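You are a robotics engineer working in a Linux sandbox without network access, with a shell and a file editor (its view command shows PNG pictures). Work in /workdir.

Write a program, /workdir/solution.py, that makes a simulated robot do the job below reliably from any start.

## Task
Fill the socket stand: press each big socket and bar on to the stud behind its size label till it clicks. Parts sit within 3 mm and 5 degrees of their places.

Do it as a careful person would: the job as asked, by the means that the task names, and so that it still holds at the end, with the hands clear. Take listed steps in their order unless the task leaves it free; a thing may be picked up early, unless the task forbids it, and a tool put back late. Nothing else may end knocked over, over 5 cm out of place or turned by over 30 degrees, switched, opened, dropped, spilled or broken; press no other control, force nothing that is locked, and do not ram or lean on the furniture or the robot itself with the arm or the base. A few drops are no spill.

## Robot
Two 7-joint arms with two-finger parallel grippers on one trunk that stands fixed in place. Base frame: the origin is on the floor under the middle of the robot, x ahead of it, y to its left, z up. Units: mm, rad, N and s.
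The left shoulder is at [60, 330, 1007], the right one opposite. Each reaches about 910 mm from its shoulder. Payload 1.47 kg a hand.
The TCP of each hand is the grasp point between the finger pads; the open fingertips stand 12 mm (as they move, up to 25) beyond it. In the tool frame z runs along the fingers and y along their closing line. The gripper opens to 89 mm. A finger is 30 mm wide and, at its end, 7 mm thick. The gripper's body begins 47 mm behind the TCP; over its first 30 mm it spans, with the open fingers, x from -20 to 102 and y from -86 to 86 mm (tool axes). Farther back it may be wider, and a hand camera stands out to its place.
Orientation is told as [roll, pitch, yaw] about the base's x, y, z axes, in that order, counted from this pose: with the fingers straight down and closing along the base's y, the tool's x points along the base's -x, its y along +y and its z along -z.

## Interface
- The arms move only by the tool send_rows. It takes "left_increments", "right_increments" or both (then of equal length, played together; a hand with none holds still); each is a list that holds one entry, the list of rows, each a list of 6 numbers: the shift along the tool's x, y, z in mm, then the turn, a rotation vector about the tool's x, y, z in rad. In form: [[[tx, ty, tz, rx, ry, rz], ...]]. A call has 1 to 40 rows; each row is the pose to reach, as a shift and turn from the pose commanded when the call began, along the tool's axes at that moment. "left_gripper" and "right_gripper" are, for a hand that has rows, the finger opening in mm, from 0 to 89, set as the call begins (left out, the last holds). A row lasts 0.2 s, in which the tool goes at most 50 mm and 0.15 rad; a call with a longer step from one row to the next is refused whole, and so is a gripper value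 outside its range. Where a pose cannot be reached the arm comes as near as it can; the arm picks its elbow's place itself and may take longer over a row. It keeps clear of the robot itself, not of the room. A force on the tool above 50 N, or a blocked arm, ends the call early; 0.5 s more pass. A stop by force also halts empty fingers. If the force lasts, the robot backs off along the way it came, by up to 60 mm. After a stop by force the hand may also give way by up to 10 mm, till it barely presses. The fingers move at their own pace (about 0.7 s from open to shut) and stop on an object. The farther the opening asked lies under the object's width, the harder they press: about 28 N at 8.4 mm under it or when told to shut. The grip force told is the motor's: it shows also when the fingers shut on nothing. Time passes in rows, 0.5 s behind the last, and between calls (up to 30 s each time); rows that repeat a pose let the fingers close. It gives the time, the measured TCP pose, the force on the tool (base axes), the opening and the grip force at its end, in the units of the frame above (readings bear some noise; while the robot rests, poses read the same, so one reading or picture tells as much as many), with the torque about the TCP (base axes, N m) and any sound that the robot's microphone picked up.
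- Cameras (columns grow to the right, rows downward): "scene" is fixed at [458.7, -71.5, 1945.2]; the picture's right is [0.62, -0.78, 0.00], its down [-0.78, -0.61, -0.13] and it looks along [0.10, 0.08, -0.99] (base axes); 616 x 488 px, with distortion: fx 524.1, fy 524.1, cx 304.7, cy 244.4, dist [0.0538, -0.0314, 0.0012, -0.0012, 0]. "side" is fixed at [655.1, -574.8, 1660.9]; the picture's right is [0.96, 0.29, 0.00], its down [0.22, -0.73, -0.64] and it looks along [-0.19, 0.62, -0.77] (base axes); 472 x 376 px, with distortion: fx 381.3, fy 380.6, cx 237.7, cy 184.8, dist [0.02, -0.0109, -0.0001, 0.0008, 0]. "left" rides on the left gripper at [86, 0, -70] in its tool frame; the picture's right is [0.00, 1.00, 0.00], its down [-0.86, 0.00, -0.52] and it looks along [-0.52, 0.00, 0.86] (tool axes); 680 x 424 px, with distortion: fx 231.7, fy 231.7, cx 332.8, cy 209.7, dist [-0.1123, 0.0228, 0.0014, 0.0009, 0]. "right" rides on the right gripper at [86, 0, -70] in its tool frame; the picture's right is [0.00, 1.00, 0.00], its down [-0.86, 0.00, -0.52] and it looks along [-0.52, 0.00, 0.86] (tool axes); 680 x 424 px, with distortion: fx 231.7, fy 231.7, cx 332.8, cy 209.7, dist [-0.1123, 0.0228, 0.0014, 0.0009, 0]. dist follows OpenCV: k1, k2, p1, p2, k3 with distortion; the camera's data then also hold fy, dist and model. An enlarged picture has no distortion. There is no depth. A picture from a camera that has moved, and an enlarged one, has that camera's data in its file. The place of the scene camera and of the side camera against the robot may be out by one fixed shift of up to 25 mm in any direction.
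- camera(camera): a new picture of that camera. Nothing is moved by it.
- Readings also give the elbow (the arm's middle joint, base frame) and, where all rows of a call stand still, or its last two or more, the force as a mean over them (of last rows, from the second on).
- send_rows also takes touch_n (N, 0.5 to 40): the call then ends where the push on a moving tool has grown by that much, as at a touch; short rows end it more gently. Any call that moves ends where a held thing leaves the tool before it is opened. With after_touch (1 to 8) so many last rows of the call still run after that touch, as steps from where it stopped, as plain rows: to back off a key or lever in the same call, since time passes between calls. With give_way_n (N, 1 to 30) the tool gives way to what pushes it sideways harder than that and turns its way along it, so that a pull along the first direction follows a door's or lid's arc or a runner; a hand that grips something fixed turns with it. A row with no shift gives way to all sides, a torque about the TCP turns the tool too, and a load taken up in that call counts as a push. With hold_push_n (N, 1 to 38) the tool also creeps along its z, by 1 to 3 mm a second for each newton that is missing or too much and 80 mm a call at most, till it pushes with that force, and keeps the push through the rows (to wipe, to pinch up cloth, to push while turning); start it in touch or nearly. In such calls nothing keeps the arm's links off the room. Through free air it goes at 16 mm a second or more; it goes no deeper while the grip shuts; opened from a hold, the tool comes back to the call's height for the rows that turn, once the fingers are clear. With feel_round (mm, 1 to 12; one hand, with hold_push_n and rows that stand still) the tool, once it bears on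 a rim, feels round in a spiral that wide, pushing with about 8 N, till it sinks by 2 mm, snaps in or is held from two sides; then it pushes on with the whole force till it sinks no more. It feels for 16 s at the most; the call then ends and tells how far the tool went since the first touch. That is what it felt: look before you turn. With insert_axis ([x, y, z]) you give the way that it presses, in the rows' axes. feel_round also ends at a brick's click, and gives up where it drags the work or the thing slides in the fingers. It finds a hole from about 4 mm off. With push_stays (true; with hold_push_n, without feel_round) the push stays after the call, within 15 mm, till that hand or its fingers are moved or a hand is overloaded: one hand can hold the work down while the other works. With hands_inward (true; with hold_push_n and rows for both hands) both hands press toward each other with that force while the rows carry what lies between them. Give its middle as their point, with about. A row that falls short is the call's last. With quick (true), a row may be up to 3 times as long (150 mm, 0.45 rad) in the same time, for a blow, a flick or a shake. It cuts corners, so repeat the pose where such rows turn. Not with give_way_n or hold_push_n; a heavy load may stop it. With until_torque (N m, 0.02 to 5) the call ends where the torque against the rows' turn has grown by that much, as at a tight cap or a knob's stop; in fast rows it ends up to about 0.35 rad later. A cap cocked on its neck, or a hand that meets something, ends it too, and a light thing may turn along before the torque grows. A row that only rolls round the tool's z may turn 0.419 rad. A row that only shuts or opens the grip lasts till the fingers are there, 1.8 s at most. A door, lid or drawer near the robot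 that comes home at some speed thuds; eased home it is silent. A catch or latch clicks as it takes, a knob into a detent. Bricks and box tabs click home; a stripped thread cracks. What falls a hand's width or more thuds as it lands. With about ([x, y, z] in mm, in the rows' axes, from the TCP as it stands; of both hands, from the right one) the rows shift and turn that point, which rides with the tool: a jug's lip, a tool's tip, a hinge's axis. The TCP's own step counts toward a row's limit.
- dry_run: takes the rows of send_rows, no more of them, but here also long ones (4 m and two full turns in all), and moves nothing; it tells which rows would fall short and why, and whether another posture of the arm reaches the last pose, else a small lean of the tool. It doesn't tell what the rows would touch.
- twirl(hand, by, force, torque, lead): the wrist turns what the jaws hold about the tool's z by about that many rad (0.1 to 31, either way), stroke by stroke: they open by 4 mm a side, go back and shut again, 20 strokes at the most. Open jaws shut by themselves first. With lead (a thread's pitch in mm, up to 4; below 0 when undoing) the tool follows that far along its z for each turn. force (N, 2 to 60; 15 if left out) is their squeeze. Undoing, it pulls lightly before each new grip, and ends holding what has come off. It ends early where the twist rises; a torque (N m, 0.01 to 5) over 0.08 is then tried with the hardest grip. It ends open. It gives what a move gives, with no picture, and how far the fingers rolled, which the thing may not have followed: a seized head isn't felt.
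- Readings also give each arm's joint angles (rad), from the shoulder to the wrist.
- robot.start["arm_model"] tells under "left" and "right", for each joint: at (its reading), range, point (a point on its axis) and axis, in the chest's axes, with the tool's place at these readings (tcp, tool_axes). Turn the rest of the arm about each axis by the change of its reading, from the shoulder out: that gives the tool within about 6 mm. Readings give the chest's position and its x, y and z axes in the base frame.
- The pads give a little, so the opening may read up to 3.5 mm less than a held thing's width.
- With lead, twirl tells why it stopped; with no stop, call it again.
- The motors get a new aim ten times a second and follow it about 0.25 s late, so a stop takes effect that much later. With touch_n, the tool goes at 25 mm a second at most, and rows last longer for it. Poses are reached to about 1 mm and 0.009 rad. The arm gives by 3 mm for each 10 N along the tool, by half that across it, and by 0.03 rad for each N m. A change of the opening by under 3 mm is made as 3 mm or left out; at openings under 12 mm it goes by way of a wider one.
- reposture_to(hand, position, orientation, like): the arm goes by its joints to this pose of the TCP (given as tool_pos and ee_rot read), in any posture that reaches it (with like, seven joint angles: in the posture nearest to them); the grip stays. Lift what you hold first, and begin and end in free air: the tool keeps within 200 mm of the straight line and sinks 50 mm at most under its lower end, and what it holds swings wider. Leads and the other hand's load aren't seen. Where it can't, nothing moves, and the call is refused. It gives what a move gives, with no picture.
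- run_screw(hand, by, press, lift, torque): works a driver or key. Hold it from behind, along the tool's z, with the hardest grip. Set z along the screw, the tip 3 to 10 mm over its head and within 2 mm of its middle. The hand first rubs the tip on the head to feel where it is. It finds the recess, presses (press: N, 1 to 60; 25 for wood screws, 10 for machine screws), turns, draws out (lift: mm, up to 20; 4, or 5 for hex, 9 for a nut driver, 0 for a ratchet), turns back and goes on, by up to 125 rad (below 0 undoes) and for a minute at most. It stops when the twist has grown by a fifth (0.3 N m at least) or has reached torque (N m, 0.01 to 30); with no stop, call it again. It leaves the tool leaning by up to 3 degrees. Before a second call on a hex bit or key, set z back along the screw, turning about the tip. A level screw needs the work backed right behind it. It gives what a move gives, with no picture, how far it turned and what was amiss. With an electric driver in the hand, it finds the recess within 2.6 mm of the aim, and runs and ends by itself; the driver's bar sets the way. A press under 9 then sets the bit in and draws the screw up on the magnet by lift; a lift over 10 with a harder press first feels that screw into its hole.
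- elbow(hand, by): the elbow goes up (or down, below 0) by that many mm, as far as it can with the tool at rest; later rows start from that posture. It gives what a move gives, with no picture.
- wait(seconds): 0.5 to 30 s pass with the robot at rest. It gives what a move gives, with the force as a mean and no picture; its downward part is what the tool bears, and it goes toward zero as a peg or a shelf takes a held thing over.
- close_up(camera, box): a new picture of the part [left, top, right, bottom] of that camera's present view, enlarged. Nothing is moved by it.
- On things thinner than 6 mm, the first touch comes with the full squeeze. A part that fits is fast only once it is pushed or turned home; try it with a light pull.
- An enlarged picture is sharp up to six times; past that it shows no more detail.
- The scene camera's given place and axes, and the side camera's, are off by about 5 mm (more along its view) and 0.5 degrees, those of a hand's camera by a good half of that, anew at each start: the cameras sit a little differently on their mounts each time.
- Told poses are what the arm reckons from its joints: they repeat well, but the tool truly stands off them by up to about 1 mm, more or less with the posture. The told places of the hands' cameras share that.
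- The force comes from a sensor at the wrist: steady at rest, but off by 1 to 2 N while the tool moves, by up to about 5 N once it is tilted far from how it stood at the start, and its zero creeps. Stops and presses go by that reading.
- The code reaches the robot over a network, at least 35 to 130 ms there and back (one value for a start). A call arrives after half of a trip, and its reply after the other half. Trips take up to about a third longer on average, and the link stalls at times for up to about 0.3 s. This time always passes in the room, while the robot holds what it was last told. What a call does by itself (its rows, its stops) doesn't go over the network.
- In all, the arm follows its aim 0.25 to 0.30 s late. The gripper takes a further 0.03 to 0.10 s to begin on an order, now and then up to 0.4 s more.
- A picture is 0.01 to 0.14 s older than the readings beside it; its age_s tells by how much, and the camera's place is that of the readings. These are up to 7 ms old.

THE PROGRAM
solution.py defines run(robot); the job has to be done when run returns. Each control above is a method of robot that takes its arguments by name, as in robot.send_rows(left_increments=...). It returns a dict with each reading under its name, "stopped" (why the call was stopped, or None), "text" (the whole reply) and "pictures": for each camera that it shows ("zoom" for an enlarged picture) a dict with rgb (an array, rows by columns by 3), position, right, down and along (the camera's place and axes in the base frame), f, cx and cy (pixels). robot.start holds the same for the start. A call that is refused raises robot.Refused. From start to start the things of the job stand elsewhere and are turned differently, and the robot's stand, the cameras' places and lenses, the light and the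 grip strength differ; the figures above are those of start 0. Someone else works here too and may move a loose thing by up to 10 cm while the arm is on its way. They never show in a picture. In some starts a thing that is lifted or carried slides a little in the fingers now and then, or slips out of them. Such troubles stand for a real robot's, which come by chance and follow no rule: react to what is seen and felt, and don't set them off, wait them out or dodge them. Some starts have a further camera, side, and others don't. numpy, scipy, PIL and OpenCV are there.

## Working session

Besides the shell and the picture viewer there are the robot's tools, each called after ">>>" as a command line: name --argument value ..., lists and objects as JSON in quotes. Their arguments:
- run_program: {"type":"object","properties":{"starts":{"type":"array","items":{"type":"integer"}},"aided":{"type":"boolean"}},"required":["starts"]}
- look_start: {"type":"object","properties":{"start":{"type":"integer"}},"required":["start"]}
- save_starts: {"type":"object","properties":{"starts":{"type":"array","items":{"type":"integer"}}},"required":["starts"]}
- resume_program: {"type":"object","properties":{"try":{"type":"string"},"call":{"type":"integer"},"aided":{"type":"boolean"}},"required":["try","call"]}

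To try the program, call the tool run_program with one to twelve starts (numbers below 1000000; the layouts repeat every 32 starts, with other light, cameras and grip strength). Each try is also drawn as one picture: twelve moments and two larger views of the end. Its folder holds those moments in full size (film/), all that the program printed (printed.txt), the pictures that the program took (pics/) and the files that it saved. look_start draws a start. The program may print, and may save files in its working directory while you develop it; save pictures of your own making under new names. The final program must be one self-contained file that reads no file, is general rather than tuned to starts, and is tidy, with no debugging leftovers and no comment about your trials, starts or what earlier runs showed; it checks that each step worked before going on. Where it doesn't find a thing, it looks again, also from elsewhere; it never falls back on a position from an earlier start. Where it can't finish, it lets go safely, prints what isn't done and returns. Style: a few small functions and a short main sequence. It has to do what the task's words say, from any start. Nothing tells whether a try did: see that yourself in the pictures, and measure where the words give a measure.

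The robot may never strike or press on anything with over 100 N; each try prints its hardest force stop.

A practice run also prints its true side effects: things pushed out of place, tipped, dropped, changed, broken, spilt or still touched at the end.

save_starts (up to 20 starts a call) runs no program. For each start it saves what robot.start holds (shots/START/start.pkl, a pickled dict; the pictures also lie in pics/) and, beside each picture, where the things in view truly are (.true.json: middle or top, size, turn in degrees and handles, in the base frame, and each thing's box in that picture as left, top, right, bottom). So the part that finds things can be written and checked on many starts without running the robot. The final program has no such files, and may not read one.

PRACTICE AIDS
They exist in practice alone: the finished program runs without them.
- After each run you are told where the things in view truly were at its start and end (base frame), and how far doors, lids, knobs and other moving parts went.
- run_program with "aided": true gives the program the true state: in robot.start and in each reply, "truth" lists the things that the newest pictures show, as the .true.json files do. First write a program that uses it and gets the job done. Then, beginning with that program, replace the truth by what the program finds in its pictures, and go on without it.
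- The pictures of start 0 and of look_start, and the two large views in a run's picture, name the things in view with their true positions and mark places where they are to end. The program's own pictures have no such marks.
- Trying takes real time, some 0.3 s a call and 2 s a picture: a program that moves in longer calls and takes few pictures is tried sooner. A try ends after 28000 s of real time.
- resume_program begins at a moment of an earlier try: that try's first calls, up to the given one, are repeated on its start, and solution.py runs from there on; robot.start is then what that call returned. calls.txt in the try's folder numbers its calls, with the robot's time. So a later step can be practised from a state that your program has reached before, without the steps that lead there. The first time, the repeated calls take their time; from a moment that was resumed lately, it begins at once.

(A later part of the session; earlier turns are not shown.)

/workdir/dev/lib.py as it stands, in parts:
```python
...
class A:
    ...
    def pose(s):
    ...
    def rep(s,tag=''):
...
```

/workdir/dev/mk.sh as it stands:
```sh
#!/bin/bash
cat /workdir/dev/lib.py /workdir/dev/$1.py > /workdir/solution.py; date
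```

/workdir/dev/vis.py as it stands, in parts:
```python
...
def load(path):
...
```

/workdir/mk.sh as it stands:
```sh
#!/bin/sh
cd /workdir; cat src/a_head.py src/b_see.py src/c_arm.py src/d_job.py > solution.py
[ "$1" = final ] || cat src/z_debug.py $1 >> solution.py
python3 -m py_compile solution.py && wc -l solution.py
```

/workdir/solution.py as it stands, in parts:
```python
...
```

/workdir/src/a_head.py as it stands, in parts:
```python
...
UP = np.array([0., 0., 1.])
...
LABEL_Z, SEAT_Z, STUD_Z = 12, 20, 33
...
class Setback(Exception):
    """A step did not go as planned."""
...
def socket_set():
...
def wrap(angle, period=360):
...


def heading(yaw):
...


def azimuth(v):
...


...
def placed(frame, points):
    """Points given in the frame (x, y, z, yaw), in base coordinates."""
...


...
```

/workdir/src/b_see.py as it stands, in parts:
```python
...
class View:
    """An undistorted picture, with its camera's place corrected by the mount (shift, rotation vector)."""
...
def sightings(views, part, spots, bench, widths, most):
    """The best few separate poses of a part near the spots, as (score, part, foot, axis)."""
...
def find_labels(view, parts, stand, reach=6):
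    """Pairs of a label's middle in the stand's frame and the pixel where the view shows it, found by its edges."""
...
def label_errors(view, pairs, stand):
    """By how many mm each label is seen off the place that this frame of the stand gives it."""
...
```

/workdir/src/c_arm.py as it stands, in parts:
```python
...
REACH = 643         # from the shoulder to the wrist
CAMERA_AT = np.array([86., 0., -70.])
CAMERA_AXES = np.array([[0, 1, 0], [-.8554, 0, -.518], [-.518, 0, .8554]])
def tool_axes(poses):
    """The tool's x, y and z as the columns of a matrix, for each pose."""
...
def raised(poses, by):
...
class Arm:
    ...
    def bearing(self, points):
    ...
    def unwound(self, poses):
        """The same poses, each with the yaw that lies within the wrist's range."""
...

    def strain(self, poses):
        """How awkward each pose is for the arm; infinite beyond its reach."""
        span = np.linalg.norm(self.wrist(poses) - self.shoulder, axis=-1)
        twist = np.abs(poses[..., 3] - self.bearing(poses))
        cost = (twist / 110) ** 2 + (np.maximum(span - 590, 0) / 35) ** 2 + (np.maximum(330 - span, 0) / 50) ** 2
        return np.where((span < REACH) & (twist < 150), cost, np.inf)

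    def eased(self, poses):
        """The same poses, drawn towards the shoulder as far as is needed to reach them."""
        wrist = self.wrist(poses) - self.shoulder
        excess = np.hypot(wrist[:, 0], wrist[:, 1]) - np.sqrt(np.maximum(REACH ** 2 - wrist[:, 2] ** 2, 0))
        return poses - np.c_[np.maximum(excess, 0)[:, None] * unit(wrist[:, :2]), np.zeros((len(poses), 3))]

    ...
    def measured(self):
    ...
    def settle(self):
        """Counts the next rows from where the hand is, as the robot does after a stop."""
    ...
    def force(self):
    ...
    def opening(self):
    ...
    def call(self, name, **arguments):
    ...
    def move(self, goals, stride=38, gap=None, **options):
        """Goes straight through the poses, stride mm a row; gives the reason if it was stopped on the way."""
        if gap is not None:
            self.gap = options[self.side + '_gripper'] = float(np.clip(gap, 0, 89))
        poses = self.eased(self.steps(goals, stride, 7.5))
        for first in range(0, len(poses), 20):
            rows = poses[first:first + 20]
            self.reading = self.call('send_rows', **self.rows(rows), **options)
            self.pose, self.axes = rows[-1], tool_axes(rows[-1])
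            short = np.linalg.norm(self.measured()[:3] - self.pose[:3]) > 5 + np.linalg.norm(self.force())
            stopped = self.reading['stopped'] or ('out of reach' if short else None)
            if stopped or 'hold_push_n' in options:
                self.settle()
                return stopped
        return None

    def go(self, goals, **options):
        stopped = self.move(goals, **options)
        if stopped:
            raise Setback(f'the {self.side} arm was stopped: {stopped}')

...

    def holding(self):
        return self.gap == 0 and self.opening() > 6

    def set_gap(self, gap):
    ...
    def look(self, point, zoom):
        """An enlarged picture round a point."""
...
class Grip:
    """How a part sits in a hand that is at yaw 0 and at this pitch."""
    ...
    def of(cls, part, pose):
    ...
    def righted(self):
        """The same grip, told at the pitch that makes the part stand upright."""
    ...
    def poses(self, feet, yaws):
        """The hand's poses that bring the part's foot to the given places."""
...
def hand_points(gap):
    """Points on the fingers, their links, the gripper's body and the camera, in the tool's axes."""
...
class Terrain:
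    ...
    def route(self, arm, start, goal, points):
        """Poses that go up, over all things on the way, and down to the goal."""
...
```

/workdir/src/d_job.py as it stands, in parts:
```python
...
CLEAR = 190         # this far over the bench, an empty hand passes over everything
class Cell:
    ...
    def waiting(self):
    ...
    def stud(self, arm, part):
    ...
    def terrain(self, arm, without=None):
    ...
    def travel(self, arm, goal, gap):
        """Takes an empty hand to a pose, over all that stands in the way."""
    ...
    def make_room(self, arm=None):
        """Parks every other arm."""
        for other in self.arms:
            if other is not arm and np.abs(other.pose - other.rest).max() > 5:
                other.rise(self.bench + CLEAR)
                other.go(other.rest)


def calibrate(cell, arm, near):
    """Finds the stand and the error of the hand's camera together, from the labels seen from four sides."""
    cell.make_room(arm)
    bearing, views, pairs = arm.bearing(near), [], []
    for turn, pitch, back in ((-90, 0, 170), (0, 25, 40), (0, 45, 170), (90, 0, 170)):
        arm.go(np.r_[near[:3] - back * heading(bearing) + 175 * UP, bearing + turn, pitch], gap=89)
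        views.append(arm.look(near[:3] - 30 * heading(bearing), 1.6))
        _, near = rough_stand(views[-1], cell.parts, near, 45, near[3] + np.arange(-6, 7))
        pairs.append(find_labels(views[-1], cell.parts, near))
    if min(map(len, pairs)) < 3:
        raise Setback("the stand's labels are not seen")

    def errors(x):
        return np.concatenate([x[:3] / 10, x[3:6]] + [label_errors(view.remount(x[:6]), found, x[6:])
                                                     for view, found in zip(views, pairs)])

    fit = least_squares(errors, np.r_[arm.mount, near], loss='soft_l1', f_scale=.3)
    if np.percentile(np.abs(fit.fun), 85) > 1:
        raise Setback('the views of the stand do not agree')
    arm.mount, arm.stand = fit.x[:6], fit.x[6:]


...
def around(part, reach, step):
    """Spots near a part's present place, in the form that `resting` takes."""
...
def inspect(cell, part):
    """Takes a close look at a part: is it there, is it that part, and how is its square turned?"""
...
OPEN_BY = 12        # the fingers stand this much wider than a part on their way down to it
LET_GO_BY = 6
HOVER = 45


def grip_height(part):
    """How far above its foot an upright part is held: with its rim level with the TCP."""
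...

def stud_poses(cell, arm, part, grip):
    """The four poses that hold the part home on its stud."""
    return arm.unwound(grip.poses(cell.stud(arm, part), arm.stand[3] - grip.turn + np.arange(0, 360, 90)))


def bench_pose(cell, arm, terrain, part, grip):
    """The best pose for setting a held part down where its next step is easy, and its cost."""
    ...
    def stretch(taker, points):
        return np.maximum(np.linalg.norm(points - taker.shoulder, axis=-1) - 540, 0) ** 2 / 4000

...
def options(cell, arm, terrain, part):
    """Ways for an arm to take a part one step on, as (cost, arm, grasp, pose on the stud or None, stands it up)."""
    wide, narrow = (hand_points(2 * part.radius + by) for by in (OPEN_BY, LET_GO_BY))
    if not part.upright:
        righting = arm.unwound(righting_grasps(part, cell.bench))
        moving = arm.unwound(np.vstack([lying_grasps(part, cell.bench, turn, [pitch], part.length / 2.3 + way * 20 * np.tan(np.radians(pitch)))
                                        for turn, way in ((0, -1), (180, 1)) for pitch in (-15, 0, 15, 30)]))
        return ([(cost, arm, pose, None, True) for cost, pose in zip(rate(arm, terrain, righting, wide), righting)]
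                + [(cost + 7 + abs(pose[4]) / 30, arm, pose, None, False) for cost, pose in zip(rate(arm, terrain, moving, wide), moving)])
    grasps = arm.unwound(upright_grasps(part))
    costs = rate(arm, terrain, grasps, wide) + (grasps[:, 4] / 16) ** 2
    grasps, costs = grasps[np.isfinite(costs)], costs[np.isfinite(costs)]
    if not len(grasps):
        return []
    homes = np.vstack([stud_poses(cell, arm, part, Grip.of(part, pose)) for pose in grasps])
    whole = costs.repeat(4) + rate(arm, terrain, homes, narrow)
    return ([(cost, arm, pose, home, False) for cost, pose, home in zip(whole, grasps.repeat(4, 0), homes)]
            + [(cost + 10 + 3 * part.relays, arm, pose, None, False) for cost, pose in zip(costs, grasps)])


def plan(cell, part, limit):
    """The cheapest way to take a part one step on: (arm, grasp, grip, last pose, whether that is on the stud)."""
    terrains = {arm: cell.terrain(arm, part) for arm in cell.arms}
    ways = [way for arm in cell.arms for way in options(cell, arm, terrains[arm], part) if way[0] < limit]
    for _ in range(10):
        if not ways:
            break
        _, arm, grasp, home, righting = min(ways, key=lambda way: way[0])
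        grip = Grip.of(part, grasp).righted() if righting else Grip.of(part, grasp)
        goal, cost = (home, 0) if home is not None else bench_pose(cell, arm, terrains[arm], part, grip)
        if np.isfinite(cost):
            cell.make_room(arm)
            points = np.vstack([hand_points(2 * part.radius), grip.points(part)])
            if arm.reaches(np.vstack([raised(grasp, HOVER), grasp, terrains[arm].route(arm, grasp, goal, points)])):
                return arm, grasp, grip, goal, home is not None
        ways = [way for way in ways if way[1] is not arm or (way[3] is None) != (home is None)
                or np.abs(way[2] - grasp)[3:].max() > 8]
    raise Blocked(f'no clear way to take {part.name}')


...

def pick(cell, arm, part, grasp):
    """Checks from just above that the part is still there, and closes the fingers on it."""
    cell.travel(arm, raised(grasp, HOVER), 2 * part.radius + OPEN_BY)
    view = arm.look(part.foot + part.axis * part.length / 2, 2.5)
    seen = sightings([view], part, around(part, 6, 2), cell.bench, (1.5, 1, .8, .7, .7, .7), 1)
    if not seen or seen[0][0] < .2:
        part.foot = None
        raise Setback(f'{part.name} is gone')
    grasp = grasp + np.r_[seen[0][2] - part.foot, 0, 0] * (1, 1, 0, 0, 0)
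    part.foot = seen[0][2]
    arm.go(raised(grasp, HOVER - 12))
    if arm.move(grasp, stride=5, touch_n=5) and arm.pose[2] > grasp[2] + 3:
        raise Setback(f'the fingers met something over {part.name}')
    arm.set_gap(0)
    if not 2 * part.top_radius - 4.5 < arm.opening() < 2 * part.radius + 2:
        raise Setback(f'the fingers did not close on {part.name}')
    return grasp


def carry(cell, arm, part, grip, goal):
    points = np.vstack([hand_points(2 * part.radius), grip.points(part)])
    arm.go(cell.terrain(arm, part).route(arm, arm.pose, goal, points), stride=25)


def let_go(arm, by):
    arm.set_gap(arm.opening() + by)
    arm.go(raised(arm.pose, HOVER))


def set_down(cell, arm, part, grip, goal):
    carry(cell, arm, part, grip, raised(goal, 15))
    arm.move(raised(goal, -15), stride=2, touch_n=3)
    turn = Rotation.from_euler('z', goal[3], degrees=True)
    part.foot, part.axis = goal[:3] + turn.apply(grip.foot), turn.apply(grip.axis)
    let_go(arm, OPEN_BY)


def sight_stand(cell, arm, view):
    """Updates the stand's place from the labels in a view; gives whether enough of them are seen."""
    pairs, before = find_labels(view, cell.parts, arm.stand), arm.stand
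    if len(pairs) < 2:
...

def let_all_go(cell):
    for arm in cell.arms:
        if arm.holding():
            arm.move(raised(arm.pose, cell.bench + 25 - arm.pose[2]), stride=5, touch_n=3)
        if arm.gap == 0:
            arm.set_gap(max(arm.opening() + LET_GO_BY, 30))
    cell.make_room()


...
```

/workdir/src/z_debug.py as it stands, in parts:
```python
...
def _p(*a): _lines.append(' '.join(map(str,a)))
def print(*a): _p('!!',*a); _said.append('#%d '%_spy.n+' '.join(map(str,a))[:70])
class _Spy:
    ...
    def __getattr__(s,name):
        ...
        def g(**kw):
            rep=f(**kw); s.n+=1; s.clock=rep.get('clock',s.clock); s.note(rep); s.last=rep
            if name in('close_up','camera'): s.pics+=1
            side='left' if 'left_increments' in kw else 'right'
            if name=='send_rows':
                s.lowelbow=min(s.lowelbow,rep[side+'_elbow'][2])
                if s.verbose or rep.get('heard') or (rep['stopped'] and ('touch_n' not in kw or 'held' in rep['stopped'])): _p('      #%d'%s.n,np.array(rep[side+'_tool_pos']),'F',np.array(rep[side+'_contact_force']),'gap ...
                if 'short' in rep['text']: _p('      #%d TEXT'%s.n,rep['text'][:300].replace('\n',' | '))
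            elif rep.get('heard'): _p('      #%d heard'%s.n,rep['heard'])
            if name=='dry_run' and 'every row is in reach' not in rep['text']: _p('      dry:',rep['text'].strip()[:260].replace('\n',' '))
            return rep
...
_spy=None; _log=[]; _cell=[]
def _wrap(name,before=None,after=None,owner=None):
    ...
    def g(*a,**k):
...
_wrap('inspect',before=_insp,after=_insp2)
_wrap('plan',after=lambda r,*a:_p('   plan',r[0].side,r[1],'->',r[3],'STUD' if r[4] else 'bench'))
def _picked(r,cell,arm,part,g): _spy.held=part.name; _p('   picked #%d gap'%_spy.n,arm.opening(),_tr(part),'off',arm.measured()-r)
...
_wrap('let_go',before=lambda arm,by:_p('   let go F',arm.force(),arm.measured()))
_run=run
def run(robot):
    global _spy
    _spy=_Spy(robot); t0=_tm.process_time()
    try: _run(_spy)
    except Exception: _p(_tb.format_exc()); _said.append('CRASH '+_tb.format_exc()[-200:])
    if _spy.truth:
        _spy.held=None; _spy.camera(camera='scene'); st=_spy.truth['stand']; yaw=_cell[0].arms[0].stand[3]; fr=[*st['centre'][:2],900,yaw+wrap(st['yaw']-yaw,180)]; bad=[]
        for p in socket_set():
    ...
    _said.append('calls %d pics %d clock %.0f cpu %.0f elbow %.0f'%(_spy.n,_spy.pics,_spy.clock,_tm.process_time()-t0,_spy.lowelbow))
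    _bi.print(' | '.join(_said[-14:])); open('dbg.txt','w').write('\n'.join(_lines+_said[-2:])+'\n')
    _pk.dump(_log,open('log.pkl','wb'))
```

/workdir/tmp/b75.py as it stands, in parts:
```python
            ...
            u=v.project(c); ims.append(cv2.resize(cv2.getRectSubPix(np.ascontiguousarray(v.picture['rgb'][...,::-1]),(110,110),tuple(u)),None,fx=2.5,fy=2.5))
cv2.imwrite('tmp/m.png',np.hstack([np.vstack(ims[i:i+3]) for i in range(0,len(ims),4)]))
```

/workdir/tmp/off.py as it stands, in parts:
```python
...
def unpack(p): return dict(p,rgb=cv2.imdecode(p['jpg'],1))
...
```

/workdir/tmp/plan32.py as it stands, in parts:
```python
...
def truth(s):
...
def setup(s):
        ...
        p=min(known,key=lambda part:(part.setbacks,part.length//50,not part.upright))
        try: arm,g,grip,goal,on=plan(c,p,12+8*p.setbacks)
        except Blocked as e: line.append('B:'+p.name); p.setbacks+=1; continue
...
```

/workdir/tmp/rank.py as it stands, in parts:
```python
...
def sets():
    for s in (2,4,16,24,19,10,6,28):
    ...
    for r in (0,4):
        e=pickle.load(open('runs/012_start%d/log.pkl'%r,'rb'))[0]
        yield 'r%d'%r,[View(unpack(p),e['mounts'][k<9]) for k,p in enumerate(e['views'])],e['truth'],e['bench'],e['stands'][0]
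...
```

>>> resume_program --try "013_start7" --call 312

```text
start 7: the program ran to its end; ended at 490 s after 21 calls; force stops 0; side effects: none; picture: runs/014_start7/film.png
truly, at the start (base frame, mm): socket stand middle [531.0, 126.0, 916.0], turned -93.0 degrees; short ten millimetre socket middle [544.0, 360.0, 919.0], turned -80.0 degrees; short twelve millimetre socket middle [467.0, 406.0, 919.0], turned -101.0 degrees; short thirteen millimetre socket middle [472.0, -198.0, 919.0], turned -91.0 degrees; short fourteen millimetre socket middle [545.0, -100.0, 911.0], turned 104.0 degrees; short fifteen millimetre socket middle [439.0, -113.0, 919.0], turned -91.0 degrees; short seventeen millimetre socket middle [519.0, -155.0, 919.0], turned -121.0 degrees; short nineteen millimetre socket middle [448.0, 355.0, 919.0], turned -120.0 degrees; short twenty-two millimetre socket middle [511.0, 404.0, 919.0], turned -89.0 degrees; deep thirteen millimetre socket middle [717.0, -64.0, 938.0], turned -107.0 degrees; deep seventeen millimetre socket middle [617.0, 410.0, 912.0], turned -179.0 degrees; deep nineteen millimetre socket middle [535.0, 472.0, 938.0], turned -111.0 degrees; deep twenty-one millimetre socket middle [618.0, 355.0, 938.0], turned -102.0 degrees; deep twenty-four millimetre socket middle [651.0, 492.0, 938.0], turned -58.0 degrees; short half-inch bar middle [640.0, -181.0, 910.0], turned -27.0 degrees; long half-inch bar middle [659.0, -78.0, 962.0], turned -97.0 degrees
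truly, at the end (base frame, mm): socket stand middle [531.0, 126.0, 916.0], turned -93.0 degrees; short ten millimetre socket middle [514.0, 281.0, 939.0], turned -5.0 degrees; short twelve millimetre socket middle [480.0, 371.0, 919.0], turned -135.0 degrees; short thirteen millimetre socket middle [509.0, 193.0, 939.0], turned -94.0 degrees; short fourteen millimetre socket middle [459.0, -140.0, 919.0], turned 129.0 degrees; short fifteen millimetre socket middle [504.0, 105.0, 939.0], turned -92.0 degrees; short seventeen millimetre socket middle [501.0, 62.0, 939.0], turned -92.0 degrees; short nineteen millimetre socket middle [475.0, 205.0, 930.0], turned 161.0 degrees; short twenty-two millimetre socket middle [496.0, -26.0, 939.0], turned 175.0 degrees; deep thirteen millimetre socket middle [717.0, -64.0, 938.0], turned -107.0 degrees; deep seventeen millimetre socket middle [617.0, 410.0, 912.0], turned -179.0 degrees; deep nineteen millimetre socket middle [535.0, 472.0, 938.0], turned -111.0 degrees; deep twenty-one millimetre socket middle [618.0, 355.0, 938.0], turned -102.0 degrees; deep twenty-four millimetre socket middle [651.0, 492.0, 938.0], turned -58.0 degrees; short half-inch bar middle [640.0, -181.0, 910.0], turned -27.0 degrees; long half-inch bar middle [659.0, -78.0, 962.0], turned -97.0 degrees
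[1.388, -0.377, -1.189, 1.508, 2.775, -1.655, -3.067] [91.1, 427.1, 1287.0] [366.8, 414.6, 1171.3] [0.0, 0.116, 3.067]
-3.14]
right_contact_force: [0.2, -0.1, -0.3]
right_wrist_torque: [0.01, 0.03, 0.01]
right_finger_gap: 88.8
right_gripper_force: 0.1
right_joint angles: [2.07, 0.452, -2.723, 1.801, 0.176, 1.756, -0.66]
right_elbow: [37.9, -245.0, 1292.2]
left joints allow a turn about the tool's z of: [0.0, -6.283]
chest position: [0.1, -0.0, 1007.0]
chest axes: [[1.0, 0.0, 0.0], [0.0, 1.0, 0.0], [0.0, 0.0, 1.0]]
465.9 [-0.213, -0.414, -0.175, 1.82, -0.07, 1.728, -0.38] [-10.9, 324.0, 1295.9] [360.2, 479.9, 1179.9] [0.0, 0.002, -3.138] None
[0.5 0.  0.4] [ 0.5  0.  -0.4] [ 0.4  0.  -0.3] [ 0.5  0.  -0.4] [  -0.11    0.11 -179.79]
[ 0.5 -0.1 -0.3] [-0.1  0.  -0.1] [-0.1  0.  -0.1] [-0.1  0.  -0.1] [  -0.11    0.11 -179.79]
[-0.3  0.2 -0.7] [-0.3  0.1 -0.3] [-0.3  0.1 -0.4] [-0.3  0.1 -0.3] [  -0.11    0.11 -179.79]
[ 0.1 -0.5 -0.7] [ 0.1 -0.3 -0.6] [ 0.1 -0.3 -0.6] [ 0.1 -0.3 -0.6] [  -0.11    0.11 -179.79]
[ 0.4 -0.5  0.3] [ 0.3 -0.5  0.2] [ 0.4 -0.5  0.2] [ 0.3 -0.5  0.2] [  -0.11    0.11 -179.79]
```

```bash
cd /workdir; cat > tmp/lg.py <<'E'
import sys; sys.path.insert(0,'tmp'); from off import *
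import glob
def entries(pattern,*kinds):
    for r in sorted(glob.glob('runs/'+pattern)):
        try: log=pickle.load(open(r+'/log.pkl','rb'))
        except FileNotFoundError: continue
        for e in log:
            if e['kind'] in kinds: e['run']=r[5:]; yield e
def view(e): return View(unpack(e['view']),e['view']['mount'])
def montage(ims,cols,w=560,h=350):
    ims=[cv2.resize(np.ascontiguousarray(i),(w,h),interpolation=cv2.INTER_AREA) for i in ims]
    while len(ims)%cols: ims.append(ims[0]*0)
    cv2.imwrite('tmp/m.png',np.vstack([np.hstack(ims[i:i+cols]) for i in range(0,len(ims),cols)]))
def shown(e):
    im=unpack(e['view'])['rgb'][...,::-1].copy(); cv2.putText(im,'%s #%d %s'%(e['run'],e['n'],e['part']),(4,18),0,.6,(0,255,255),2); return im
PARTS={p.name:p for p in socket_set()}
E
python3 - <<'E'
import sys; sys.path.insert(0,'tmp'); from lg import *
es=list(entries('013_start2','seat'))
print([(i,e['part'],e['n']) for i,e in enumerate(es)])
montage([shown(es[i]) for i in (1,4,8,9,10,11,13,14,16)],3)
E
```

```text
[(0, '14', 73), (1, '15', 96), (2, '17', 117), (3, '19', 140), (4, '22', 162), (5, '10', 210), (6, '12', 257), (7, '13', 295), (8, '13 deep', 319), (9, '17 deep', 372), (10, '19 deep', 439), (11, '21 deep', 461), (12, '24 deep', 484), (13, 'bar 75', 520), (14, 'bar 125', 574), (15, '13 deep', 640), (16, '17 deep', 693), (17, 'bar 75', 719), (18, 'bar 125', 773), (19, '13 deep', 839), (20, 'bar 75', 893), (21, 'bar 125', 947), (22, '13 deep', 1013), (23, 'bar 75', 1067), (24, 'bar 125', 1121)]
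```

View /workdir/tmp/m.png

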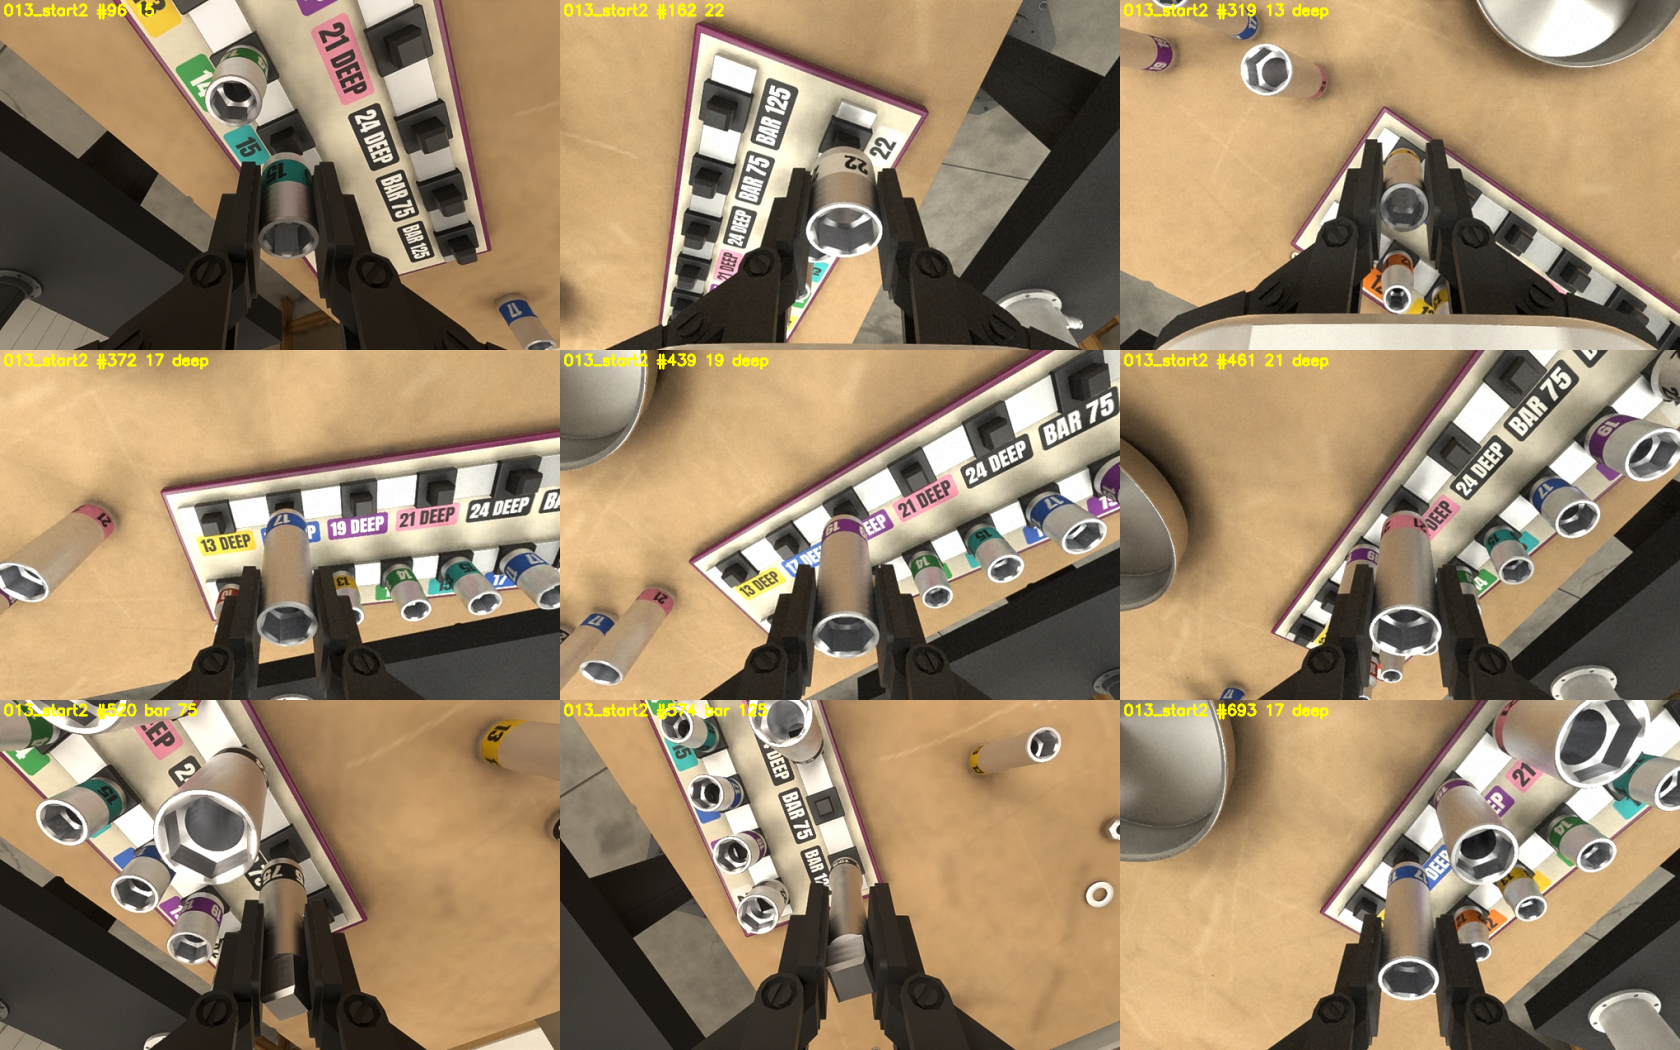

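```bash
cd /workdir; grep -B6 -A5 'truth\] bar 75' runs/013_start4/dbg.txt | sed -E 's/ +/ /g' | cut -c1-220; echo; grep -A4 -m1 '== 17 deep' runs/013_start2/dbg.txt | sed -E 's/ +/ /g' | cut -c1-200; grep -h 'dry:' runs/013_start*/dbg.txt | sed -E 's/ +/ /g' | cut -c1-130 | sed -E 's/row[ 0-9,]+//g; s/short by.*//' | sort | uniq -c; grep -h 'let go' runs/013_start*/dbg.txt | awk '{ if ($NF+0>50 || $NF+0<-25 || $(NF-1)+0>50) print }' | grep -E '(6[0-9]|-[23][0-9])\.[0-9]? *\]' | head
```

```text
 #543 [597. 230.3 997. ] F [ 0.4 -2.1 -0.6] gap 24.0 
 PUSHED 17 deep True pitch 0 depth 0.3
 let go F [ 0.4 -2.1 -0.6] [597. 230.3 997. -31.9 -0.2]
== bar 75 #545 t=787
 seen bar 75 [ 660.6 -223.6 912. ] lying 120 err [-0.9 -1. -0.7] yaw -30.0 tilt 94
 plan right [ 638.7 -185. 930.9 119.5 -30. ] -> [ 649. -219. 942.2 60. 64. ] bench
 [truth] bar 75 moved [643.0, -190.0, 910.0] -> [647.0, -189.0, 911.0] tilt 91 yaw 120.0->32.0 (call 555)
 picked #555 gap 16.3 err [-1.3 -5.4 -1.7] yaw -32.0 tilt 91 off [ 3.8 0.7 5.7 -0.3 -0.3]
 let go F [-0.8 -0.8 0.3] [ 652.3 -219.2 937.8 59.7 64.4]
== bar 75 #559 t=812
 seen bar 75 [ 666.9 -194.9 899.2] err [-0.1 -0.9 -0.3] yaw 0.5 tilt 0
 plan right [ 666.9 -194.9 963.2 -25. 10. ] -> [597.5 29.5 984. 79.9 10. ] STUD

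== 17 deep #362 t=517
 seen 17 deep [674.5 376. 898.7] err [ 1.5 1. -0.8] yaw 0.5 tilt 0
 plan left [674.5 376. 976.7 10. 0. ] -> [626.5 166.5 997.2 -18.4 0. ] STUD
 picked #370 gap 23.2 err [-0.9 -0.1 -1.8] yaw -5.5 tilt 0 off [-3.1 -0.4 0.6 0.1 -0.1]
 stand True [570.9 74.1 898.9 261. ] labels 5 off [-1.7 -0.3 0.4 0.5 -0.2] INHAND (array([ 4.7, -0.8, 0.9]), 0, 6)
      4  dry: left hand would fall short: (: the arm is stretched; 
     14  dry: right hand would fall short: (: joint 1 at its end (1 is at the shoulder); 
   let go F [-0.8 -0.5 -0.5] [497.2 -79.3 926.8  79.6  60.2]
   let go F [ 0.8  0.8 -1.6] [566.9 453.5 945.8  60.1 -30.3]
   let go F [-0.1 -0.4  1.1] [549.1 323.8 925.   60.   60. ]
   let go F [-0.1  0.9 -0.2] [527.3 342.7 924.5  60.4  60.3]
   let go F [ 0.3 -1.2  0.7] [ 609.4 -275.6  944.9  -60.4  -33.7]
   let go F [-0.3 -0.1  0.5] [491.3 385.7 928.6  60.   60.1]
   let go F [-0.8 -0.8  0.3] [ 652.3 -219.2  937.8   59.7   64.4]
   let go F [ 0.6 -0.4 -0.8] [ 444.7 -126.5  926.9  -39.9   60.1]
```

```bash
cd /workdir; python3 - <<'E'
s=open('src/c_arm.py').read()
old=s[s.index("    def strain(self, poses):"):s.index("    def eased(")]
s=s.replace(old,'''    def forearm_roll(self, poses):
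        """How far the forearm must roll to point the hand, with the elbow straight up."""
        wrist = self.wrist(poses) - self.shoulder
        span, out = np.linalg.norm(wrist, axis=-1), heading(azimuth(wrist))
        slope = np.arcsin(wrist[..., 2] / span) - np.arccos(np.minimum((span ** 2 + 34700) / (702 * span), 1)) - .22
        along = tool_axes(poses)[..., 2]
        under = (along * out).sum(-1) * np.sin(slope) - along[..., 2] * np.cos(slope)
        return np.degrees(np.arctan2(np.abs(np.cross(out, along)[..., 2]), under))

    def strain(self, poses):
        """How awkward each pose is for the arm; infinite beyond its reach."""
        span = np.linalg.norm(self.wrist(poses) - self.shoulder, axis=-1)
        twist = np.abs(poses[..., 3] - self.bearing(poses))
        cost = ((twist / 110) ** 2 + (np.maximum(self.forearm_roll(poses) - 70, 0) / 25) ** 2
                + (np.maximum(span - 590, 0) / 35) ** 2 + (np.maximum(330 - span, 0) / 50) ** 2)
        return np.where((span < REACH) & (twist < 150), cost, np.inf)

    def cramped(self):
        """Whether the joints have wandered from their natural posture."""
        joints = self.reading[self.side + '_joint angles']
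        return abs(joints[2]) > .8 or abs(joints[4]) > 2 or joints[5] < 0

''')
s=s.replace('''            rows = poses[first:first + 20]
''','''            rows = np.pad(poses[first:first + 20], ((0, 2), (0, 0)), 'edge')
''')
s=s.replace("if stopped or 'hold_push_n' in options:","if stopped:")
s=s.replace('''    def holding(self):''','''    def park(self, height):
        self.move(raised(self.pose, max(height - self.pose[2], 0)))
        if self.move(self.rest) or self.cramped():
            self.reading = self.call('reposture_to', hand=self.side, position=self.rest[:3].tolist(),
                                     orientation=[0, 0, np.pi], like=NATURAL)
            self.pose = self.rest
            self.settle()

    def holding(self):''')
s=s.replace("CAMERA_AT = ","NATURAL = [0, 0, 0, 1.6, 0, 1.6, 0]\nCAMERA_AT = ",1)
open('src/c_arm.py','w').write(s)

s=open('src/d_job.py').read()
old=s[s.index('        """Parks every other arm."""'):s.index("def calibrate(")]
s=s.replace(old,'''        """Parks every other arm, and this one too if it is cramped."""
        for other in self.arms:
            if other.cramped() or other is not arm and np.abs(other.pose - other.rest).max() > 5:
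                other.park(self.bench + CLEAR)


''')
old=s[s.index("def pick("):s.index("def let_all_go")]
s=s.replace(old,'''def pick(cell, arm, part, grasp):
    """Checks from just above that the part is still there, and closes the fingers on it."""
    cell.travel(arm, raised(grasp, HOVER), 2 * part.radius + OPEN_BY)
    view = arm.look(part.foot + part.axis * part.length / 2, 2.5)
    seen = sightings([view], part, around(part, 6, 2), arm.stand[2], (1.5, 1, .8, .7, .7, .7), 1)
    if not seen or seen[0][0] < .18:
        raise Setback(f'{part.name} is gone')
    grasp, part.foot = grasp + np.r_[seen[0][2] - part.foot, 0, 0], seen[0][2]
    arm.settle()
    arm.go(raised(grasp, HOVER - 10))
    if arm.move(grasp, stride=5, touch_n=5) and arm.pose[2] > grasp[2] + 3:
        raise Setback(f'the fingers met something over {part.name}')
    arm.set_gap(0)
    if not 2 * part.top_radius - 4.5 < arm.opening() < 2 * part.radius + 2:
        raise Setback(f'the fingers did not close on {part.name}')
    grip = Grip.of(part, np.r_[arm.measured()[:4], grasp[4]])
    grip.foot[1] = 0
    return grip


def carry(cell, arm, part, grip, goal):
    points = np.vstack([hand_points(2 * part.radius), grip.points(part)])
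    arm.go(cell.terrain(arm, part).route(arm, arm.pose, goal, points), stride=20)


def let_go(arm, by):
    arm.set_gap(arm.opening() + by)
    arm.go(raised(arm.pose, HOVER))


def set_down(cell, arm, part, grip, goal):
    carry(cell, arm, part, grip, raised(goal, 20))
    arm.move(raised(goal, -15), stride=2, touch_n=3)
    turn = Rotation.from_euler('z', goal[3], degrees=True)
    part.foot, part.axis = goal[:3] + turn.apply(grip.foot), turn.apply(grip.axis)
    let_go(arm, OPEN_BY)


def sight_stand(cell, arm, view):
    """The stand's frame as the labels in a view put it."""
    pairs = find_labels(view, cell.parts, arm.stand, 4)
    if not pairs:
        return arm.stand
    fit = least_squares(lambda x: np.r_[label_errors(view, pairs, x), (x - arm.stand) * (.1, .1, 9, 1)], arm.stand,
                        loss='soft_l1', f_scale=.3)
    return fit.x


def push(arm, zero, force, lowest):
    """Presses down step by step, giving way sideways, until a click, that force or that height."""
    while not arm.clicked and arm.force()[2] - zero[2] < force and arm.measured()[2] > lowest:
        arm.go(arm.pose + np.r_[.3 * (arm.force() - zero)[:2], -2.5, 0, 0], stride=1.5)


def relax(arm):
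    arm.go(raised(arm.pose, arm.measured()[2] - arm.pose[2]))


def enter(arm, pose):
    """Lowers the part towards this pose with less force than would slide it in the fingers; gives the height left."""
    arm.go([raised(arm.pose, pose[2] + 22 - arm.pose[2]), raised(pose, 22)])
    zero = arm.force()
    arm.move(pose, stride=2, touch_n=3)
    push(arm, zero, 7.5, pose[2])
    return arm.measured()[2] - pose[2], zero


def engage(arm, home):
    """Gets the part over its stud, trying near by where it rests on the top, and pushes as hard as the grip holds."""
    spots = [np.r_[home[:3] + x * heading(home[3]) + y * heading(home[3] + 90), home[3] + turn, home[4]]
             for x, y, turn in PROBES]
    heights = []
    for spot in spots:
        height, zero = enter(arm, spot)
        heights.append(height)
        if arm.clicked or height < max(10, max(heights) - 5):
            break
    else:
        height, zero = enter(arm, spots[np.argmin(heights)])
        if height > np.median(heights) - 2.5:
            return False
    push(arm, zero, 16, arm.measured()[2] - min(height + 2, 10))
    relax(arm)
    return True


def press(arm, part, top):
    """Presses a part that stands on its stud home, with the fingertips on its rim; gives whether it is home."""
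    edge = tool_axes(arm.pose) @ (-15 * np.sign(round(arm.pose[4] / 10)), 0, 25)
    home = np.r_[top - edge, arm.pose[3:]]
    arm.set_gap(max(2 * part.rim - 9, 3))
    arm.settle()
    arm.go(raised(home, 15))
    zero = arm.force()
    arm.move(raised(home, -4), stride=2, touch_n=3)
    push(arm, zero, 32, home[2] - 4)
    height = arm.measured()[2] - home[2]
    relax(arm)
    arm.go(raised(home, 15))
    return arm.clicked or abs(height) < 1.5


def seat(cell, arm, part, grip, home):
    carry(cell, arm, part, grip, raised(home, 30))
    stand = sight_stand(cell, arm, arm.look(cell.stud(arm, part) + 25 * UP, 1.7))
    home = min(stud_poses(arm, stand, part, grip), key=lambda pose: abs(pose[3] - home[3]))
    arm.settle()
    arm.clicked = False
    if not engage(arm, home):
        arm.go(raised(arm.pose, 25), stride=5)
        raise Setback(f'{part.name} does not go on its stud')
    let_go(arm, LET_GO_BY)
    if not (arm.clicked or press(arm, part, placed(stand, [*part.stud, SEAT_Z + part.length]))):
        raise Setback(f'{part.name} did not click')
    part.seated = True


def advance(cell, part):
    """Takes a part one step on: on to its stud if it can be, else upright or to a better place."""
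    part = inspect(cell, part)
    arm, grasp, goal, on_stud = plan(cell, part, 12 + 8 * part.setbacks)
    grip = pick(cell, arm, part, grasp)
    taken = arm.pose
    part.relays += not on_stud
    try:
        (seat if on_stud else set_down)(cell, arm, part, grip if goal[4] == grasp[4] else grip.righted(), goal)
    except Setback:
        if arm.holding():
            set_down(cell, arm, part, grip, taken)
        raise


''')
s=s.replace('''def stud_poses(cell, arm, part, grip):
    """The four poses that hold the part home on its stud."""
    return arm.unwound(grip.poses(cell.stud(arm, part), arm.stand[3] - grip.turn + np.arange(0, 360, 90)))''','''def stud_poses(arm, stand, part, grip):
    """The four poses that hold the part home on its stud."""
    return arm.unwound(grip.poses(placed(stand, [*part.stud, SEAT_Z]), stand[3] - grip.turn + np.arange(0, 360, 90)))''')
s=s.replace("stud_poses(cell, arm, part, Grip.of(part, pose))","stud_poses(arm, arm.stand, part, Grip.of(part, pose))")
s=s.replace("return arm, grasp, grip, goal, home is not None","return arm, grasp, goal, home is not None").replace("(arm, grasp, grip, last pose,","(arm, grasp, last pose,")
s=s.replace("HOVER = 45\n","""HOVER = 45
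# Where a part is tried on its stud: shifted along and across the pads, and turned.
PROBES = [(0, 0, 0), (2.5, 0, 0), (-2.5, 0, 0), (0, 2.5, 0), (0, -2.5, 0), (0, 0, 6), (0, 0, -6), (5, 0, 0), (-5, 0, 0)]
""")
open('src/d_job.py','w').write(s)

s=open('src/z_debug.py').read()
old=s[s.index("_wrap('plan'"):s.index("_run=run")]
s=s.replace(old,'''def _J(arm): return 'J'+str(np.array(arm.reading[arm.side+'_joint angles']))
def _inhand(arm):
    t=_spy.truth.get(_spy.held); m=arm.measured(); g=_spy.grip; part=[p for p in _cell[0].parts if p.name==_spy.held][0]
    if not t: return ''
    c=placed(m[:4],g['foot']+g['axis']*part.length/2)
    return 'INHAND %s t%s y%d'%((np.array(t['centre'])-c)@np.array([heading(m[3]),heading(m[3]+90),UP]).T,t['tilt'],wrap(t['yaw']-m[3]-g['turn'],90).round())
_wrap('plan',after=lambda r,*a:_p('   plan',r[0].side,r[1],'->',r[2],'STUD' if r[3] else 'bench'))
def _picked(r,cell,arm,part,g): _spy.held=part.name; _spy.grip=dict(r.__dict__); _p('   picked #%d gap'%_spy.n,arm.opening(),'off',arm.measured()-arm.pose,_inhand(arm),_J(arm))
_wrap('pick',after=_picked)
_wrap('sight_stand',after=lambda r,cell,arm,view:_p('   stand',r-arm.stand,'labels',len(find_labels(view,cell.parts,arm.stand,4)),'off',arm.measured()-arm.pose,_inhand(arm),_J(arm)))
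def _miss(arm):
    t=_spy.truth.get(_spy.held); st=_spy.truth.get('stand'); part=[p for p in _cell[0].parts if p.name==_spy.held][0]
    if not t: return ''
    e=np.array(t['centre'])-placed([*st['centre'][:2],900,arm.stand[3]],[*part.stud,SEAT_Z+part.length/2]); m=arm.pose
    return 'TRUE %s t%s y%d'%(e@np.array([heading(m[3]),heading(m[3]+90),UP]).T,t['tilt'],wrap(t['yaw']-arm.stand[3],90).round())
_wrap('enter',after=lambda r,arm,pose:_p('   enter h %.1f'%r[0],'F',arm.force()-r[1],arm.clicked,_miss(arm)))
_wrap('push',before=lambda *a:setattr(_spy,'verbose',True),after=lambda *a:setattr(_spy,'verbose',False))
_wrap('engage',after=lambda r,arm,home:_p('   ENGAGED',_spy.held,r,'click',arm.clicked,'pitch %.0f depth %.1f'%(home[4],arm.measured()[2]-home[2]),_miss(arm)))
_wrap('press',before=lambda arm,part,top:_p('   before press',_miss(arm)),after=lambda r,arm,part,top:(_p('   PRESSED',part.name,r,'click',arm.clicked,_miss(arm)),_said.append('press %s %s'%(part.name,arm.clicked))))
_wrap('let_go',before=lambda arm,by:_p('   let go F',arm.force(),arm.measured(),_J(arm)))
_wrap('cramped',after=lambda r,arm:r and _p('   cramped',arm.side,_J(arm)),owner=Arm)
''')
s=s.replace("                if 'short' in rep['text']: _p('      #%d TEXT'%s.n,rep['text'][:300].replace('\\n',' | '))","                if 'short' in rep['text']: _p('      #%d SHORT'%s.n,[l[:200] for l in rep['text'].split('\\n') if 'short' in l],rep[side+'_joint angles'])")
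s=s.replace("_bi.print(' | '.join(_said[-14:]))","_bi.print(' | '.join(_said[-12:]))")
open('src/z_debug.py','w').write(s)
s=open('tmp/plan32.py').read()
s=s.replace("arm,g,grip,goal,on=plan(c,p,12+8*p.setbacks)","arm,g,goal,on=plan(c,p,12+8*p.setbacks); grip=Grip.of(p,g); grip=grip if g[4]==goal[4] else grip.righted()")
open('tmp/plan32.py','w').write(s)
E
./mk.sh; python3 tmp/plan32.py 12; python3 tmp/plan32.py 2 | grep -v True
```

```text
1162 solution.py
      12   left [534. 377. 939.  25.   0.] [606.3 180.  959.  -55.    0. ] True
      13   right [ 628. -268.  939.  -10.   20.] [606.3 136.  959.   77.   20. ] True
      15   right [ 535. -123.  939.   30.   10.] [606.3  48.  959.   34.   10. ] True
      17   right [ 633. -200.  939.   10.   10.] [606.3   4.  959.   63.   10. ] True
      22   left [654. 355. 939.  90.  10.] [606.3 -84.  959.  -13.   10. ] True
      10 L left [623.3 286.6 930.5  70.   15. ] [556.1 386.8 930.5 -60.   15. ] False
      10 L left [565.  371.3 931.7 -60.  -30. ] [569.7 397.9 929.  -60.   60. ] False
      10   left [580. 380. 939. -15.   0.] [606.3 224.  959.  -62.8   0. ] True
      19 L left [563.9 315.2 931.7  38.  -30. ] [530.7 323.8 929.   60.   60. ] False
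      19   left [540. 340. 939.  -0.  10.] [606.3 -40.  959.  -77.   10. ] True
 17 deep   left [682.  302.  977.5  10.   10. ] [674.3 170.  998.  -26.   10. ] True
 19 deep   left [642.  420.  977.5  10.   10. ] [674.3 120.  998.  -54.   10. ] True
 21 deep   left [754.  328.  977.5  35.   20. ] [674.3  70.  998.  -74.   20. ] True
 24 deep   left [739.  412.  977.5  30.   20. ] [674.3  20.  998.  -69.   20. ] True
  bar 75   right [ 735.  -206.   963.5   -5.    10. ] [674.3 -30.  984.   84.   10. ] True
 bar 125   right [ 681.  -230.  1013.5    5.    10. ] [ 674.3  -80.  1034.    21.    10. ] True
12 16 2s 13@20, lay 10, up-30 10, B:14, up-30 19, B:13 deep, 21 deep@20, 24 deep@20, B:14, B:13 deep, B:14, B:13 deep, B:14, B:13 deep LEFT ['14', '13 deep']
      10 L left [602.2 299.9 927.5 -27.    0. ] [520.4 337.6 927.5 -80.    0. ] False
      10 L left [518.3 349.8 931.7 100.  -30. ] [509.7 357.9 929.  -60.   60. ] False
      12 L left [558.5 427.  927.5   1.    0. ] [538.8 382.1 927.5 -60.    0. ] False
      12 L left [545.  371.3 931.7 -60.  -30. ] [529.7 397.9 929.  -60.   60. ] False
      13 L right [ 500.2 -248.4  931.7   59.   -30. ] [520.6 352.9 929.   20.   60. ] False
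  bar 75 L right [ 678.  -244.7  928.   -65.    60. ] [ 589.  -244.4  944.5   60.   -30. ] False
2 21 2s lay 10, up-30 10, lay 12, up-30 12, up-30 13, 13 deep@30, up60 bar 75, bar 125@20 
```

```bash
cd /workdir; python3 - <<'E'
s=open('src/d_job.py').read()
s=s.replace("np.linalg.norm(points - taker.shoulder, axis=-1) - 540, 0) ** 2 / 4000","np.linalg.norm(points - taker.shoulder, axis=-1) - (540 if lying else 630), 0) ** 2 / 3000")
open('src/d_job.py','w').write(s)
E
./mk.sh; cat > tmp/dbgplan.py <<'E'
import sys; sys.path.insert(0,'tmp'); from plan32 import *
c=setup(12)
for p in c.parts:
    if p.name not in('14','13 deep'): p.seated=True
for p in c.waiting():
    print(p.name,p.foot,p.axis)
    for a in c.arms:
        T=c.terrain(a,p); o=sorted(options(c,a,T,p),key=lambda w:w[0]); print(a.side,np.linalg.norm(p.foot-a.shoulder),len(o))
        for w in o[:4]: print('   %.1f'%w[0],w[2],w[3],w[4],np.linalg.norm(a.wrist(w[2])-a.shoulder))
        if o and np.isfinite(o[0][0]):
            g=Grip.of(p,o[0][2]); goal,cost=bench_pose(c,a,T,p,g); print('  bench',goal,cost); r=T.route(a,o[0][2],goal,np.vstack([hand_points(2*p.radius),g.points(p)])); print(r,np.linalg.norm(a.wrist(r)-a.shoulder,axis=1))
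E
python3 tmp/dbgplan.py
```

```text
1162 solution.py
14 [ 665.9 -140.3  911. ] [-1.  -0.1 -0. ]
left 773.038093197038 10
   inf [ 637.  -142.9  931.7 -175.   -30. ] None True 602.3381375222294
   inf [ 637.  -142.9  928.     5.    60. ] None True 544.9830249055548
   inf [ 644.1 -142.3  930.5 -175.   -15. ] None False 648.9743600135331
   inf [ 649.5 -141.8  927.5 -175.     0. ] None False 699.3733021279503
right 642.1321978859366 10
   inf [ 637.  -142.9  931.7  185.   -30. ] None True 432.6680369859154
   inf [ 637.  -142.9  928.     5.    60. ] None True 358.2535973224482
   inf [ 644.1 -142.3  930.5  185.   -15. ] None False 498.7901603761793
   inf [ 649.5 -141.8  927.5  185.     0. ] None False 568.0450820685229
13 deep [ 807.  -129.   899.5] [0. 0. 1.]
left 883.3154872411102 0
right 781.003361068312 75
   14.0 [ 807.  -129.   977.5   15.    30. ] None False 602.3168078399364
   14.0 [ 807.  -129.   977.5   20.    30. ] None False 602.7918739027788
   14.0 [ 807.  -129.   977.5   10.    30. ] None False 602.815321284394
   14.1 [ 807.  -129.   977.5   25.    30. ] None False 604.2379790398066
  bench [ 560. -160.  978.   20.   30.] 8.08317948608307
[[ 807.  -129.  1034.3   15.    30. ]
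 [ 560.  -160.  1034.3   20.    30. ]
 [ 560.  -160.   978.    20.    30. ]] [618.6 395.1 369.3]
```

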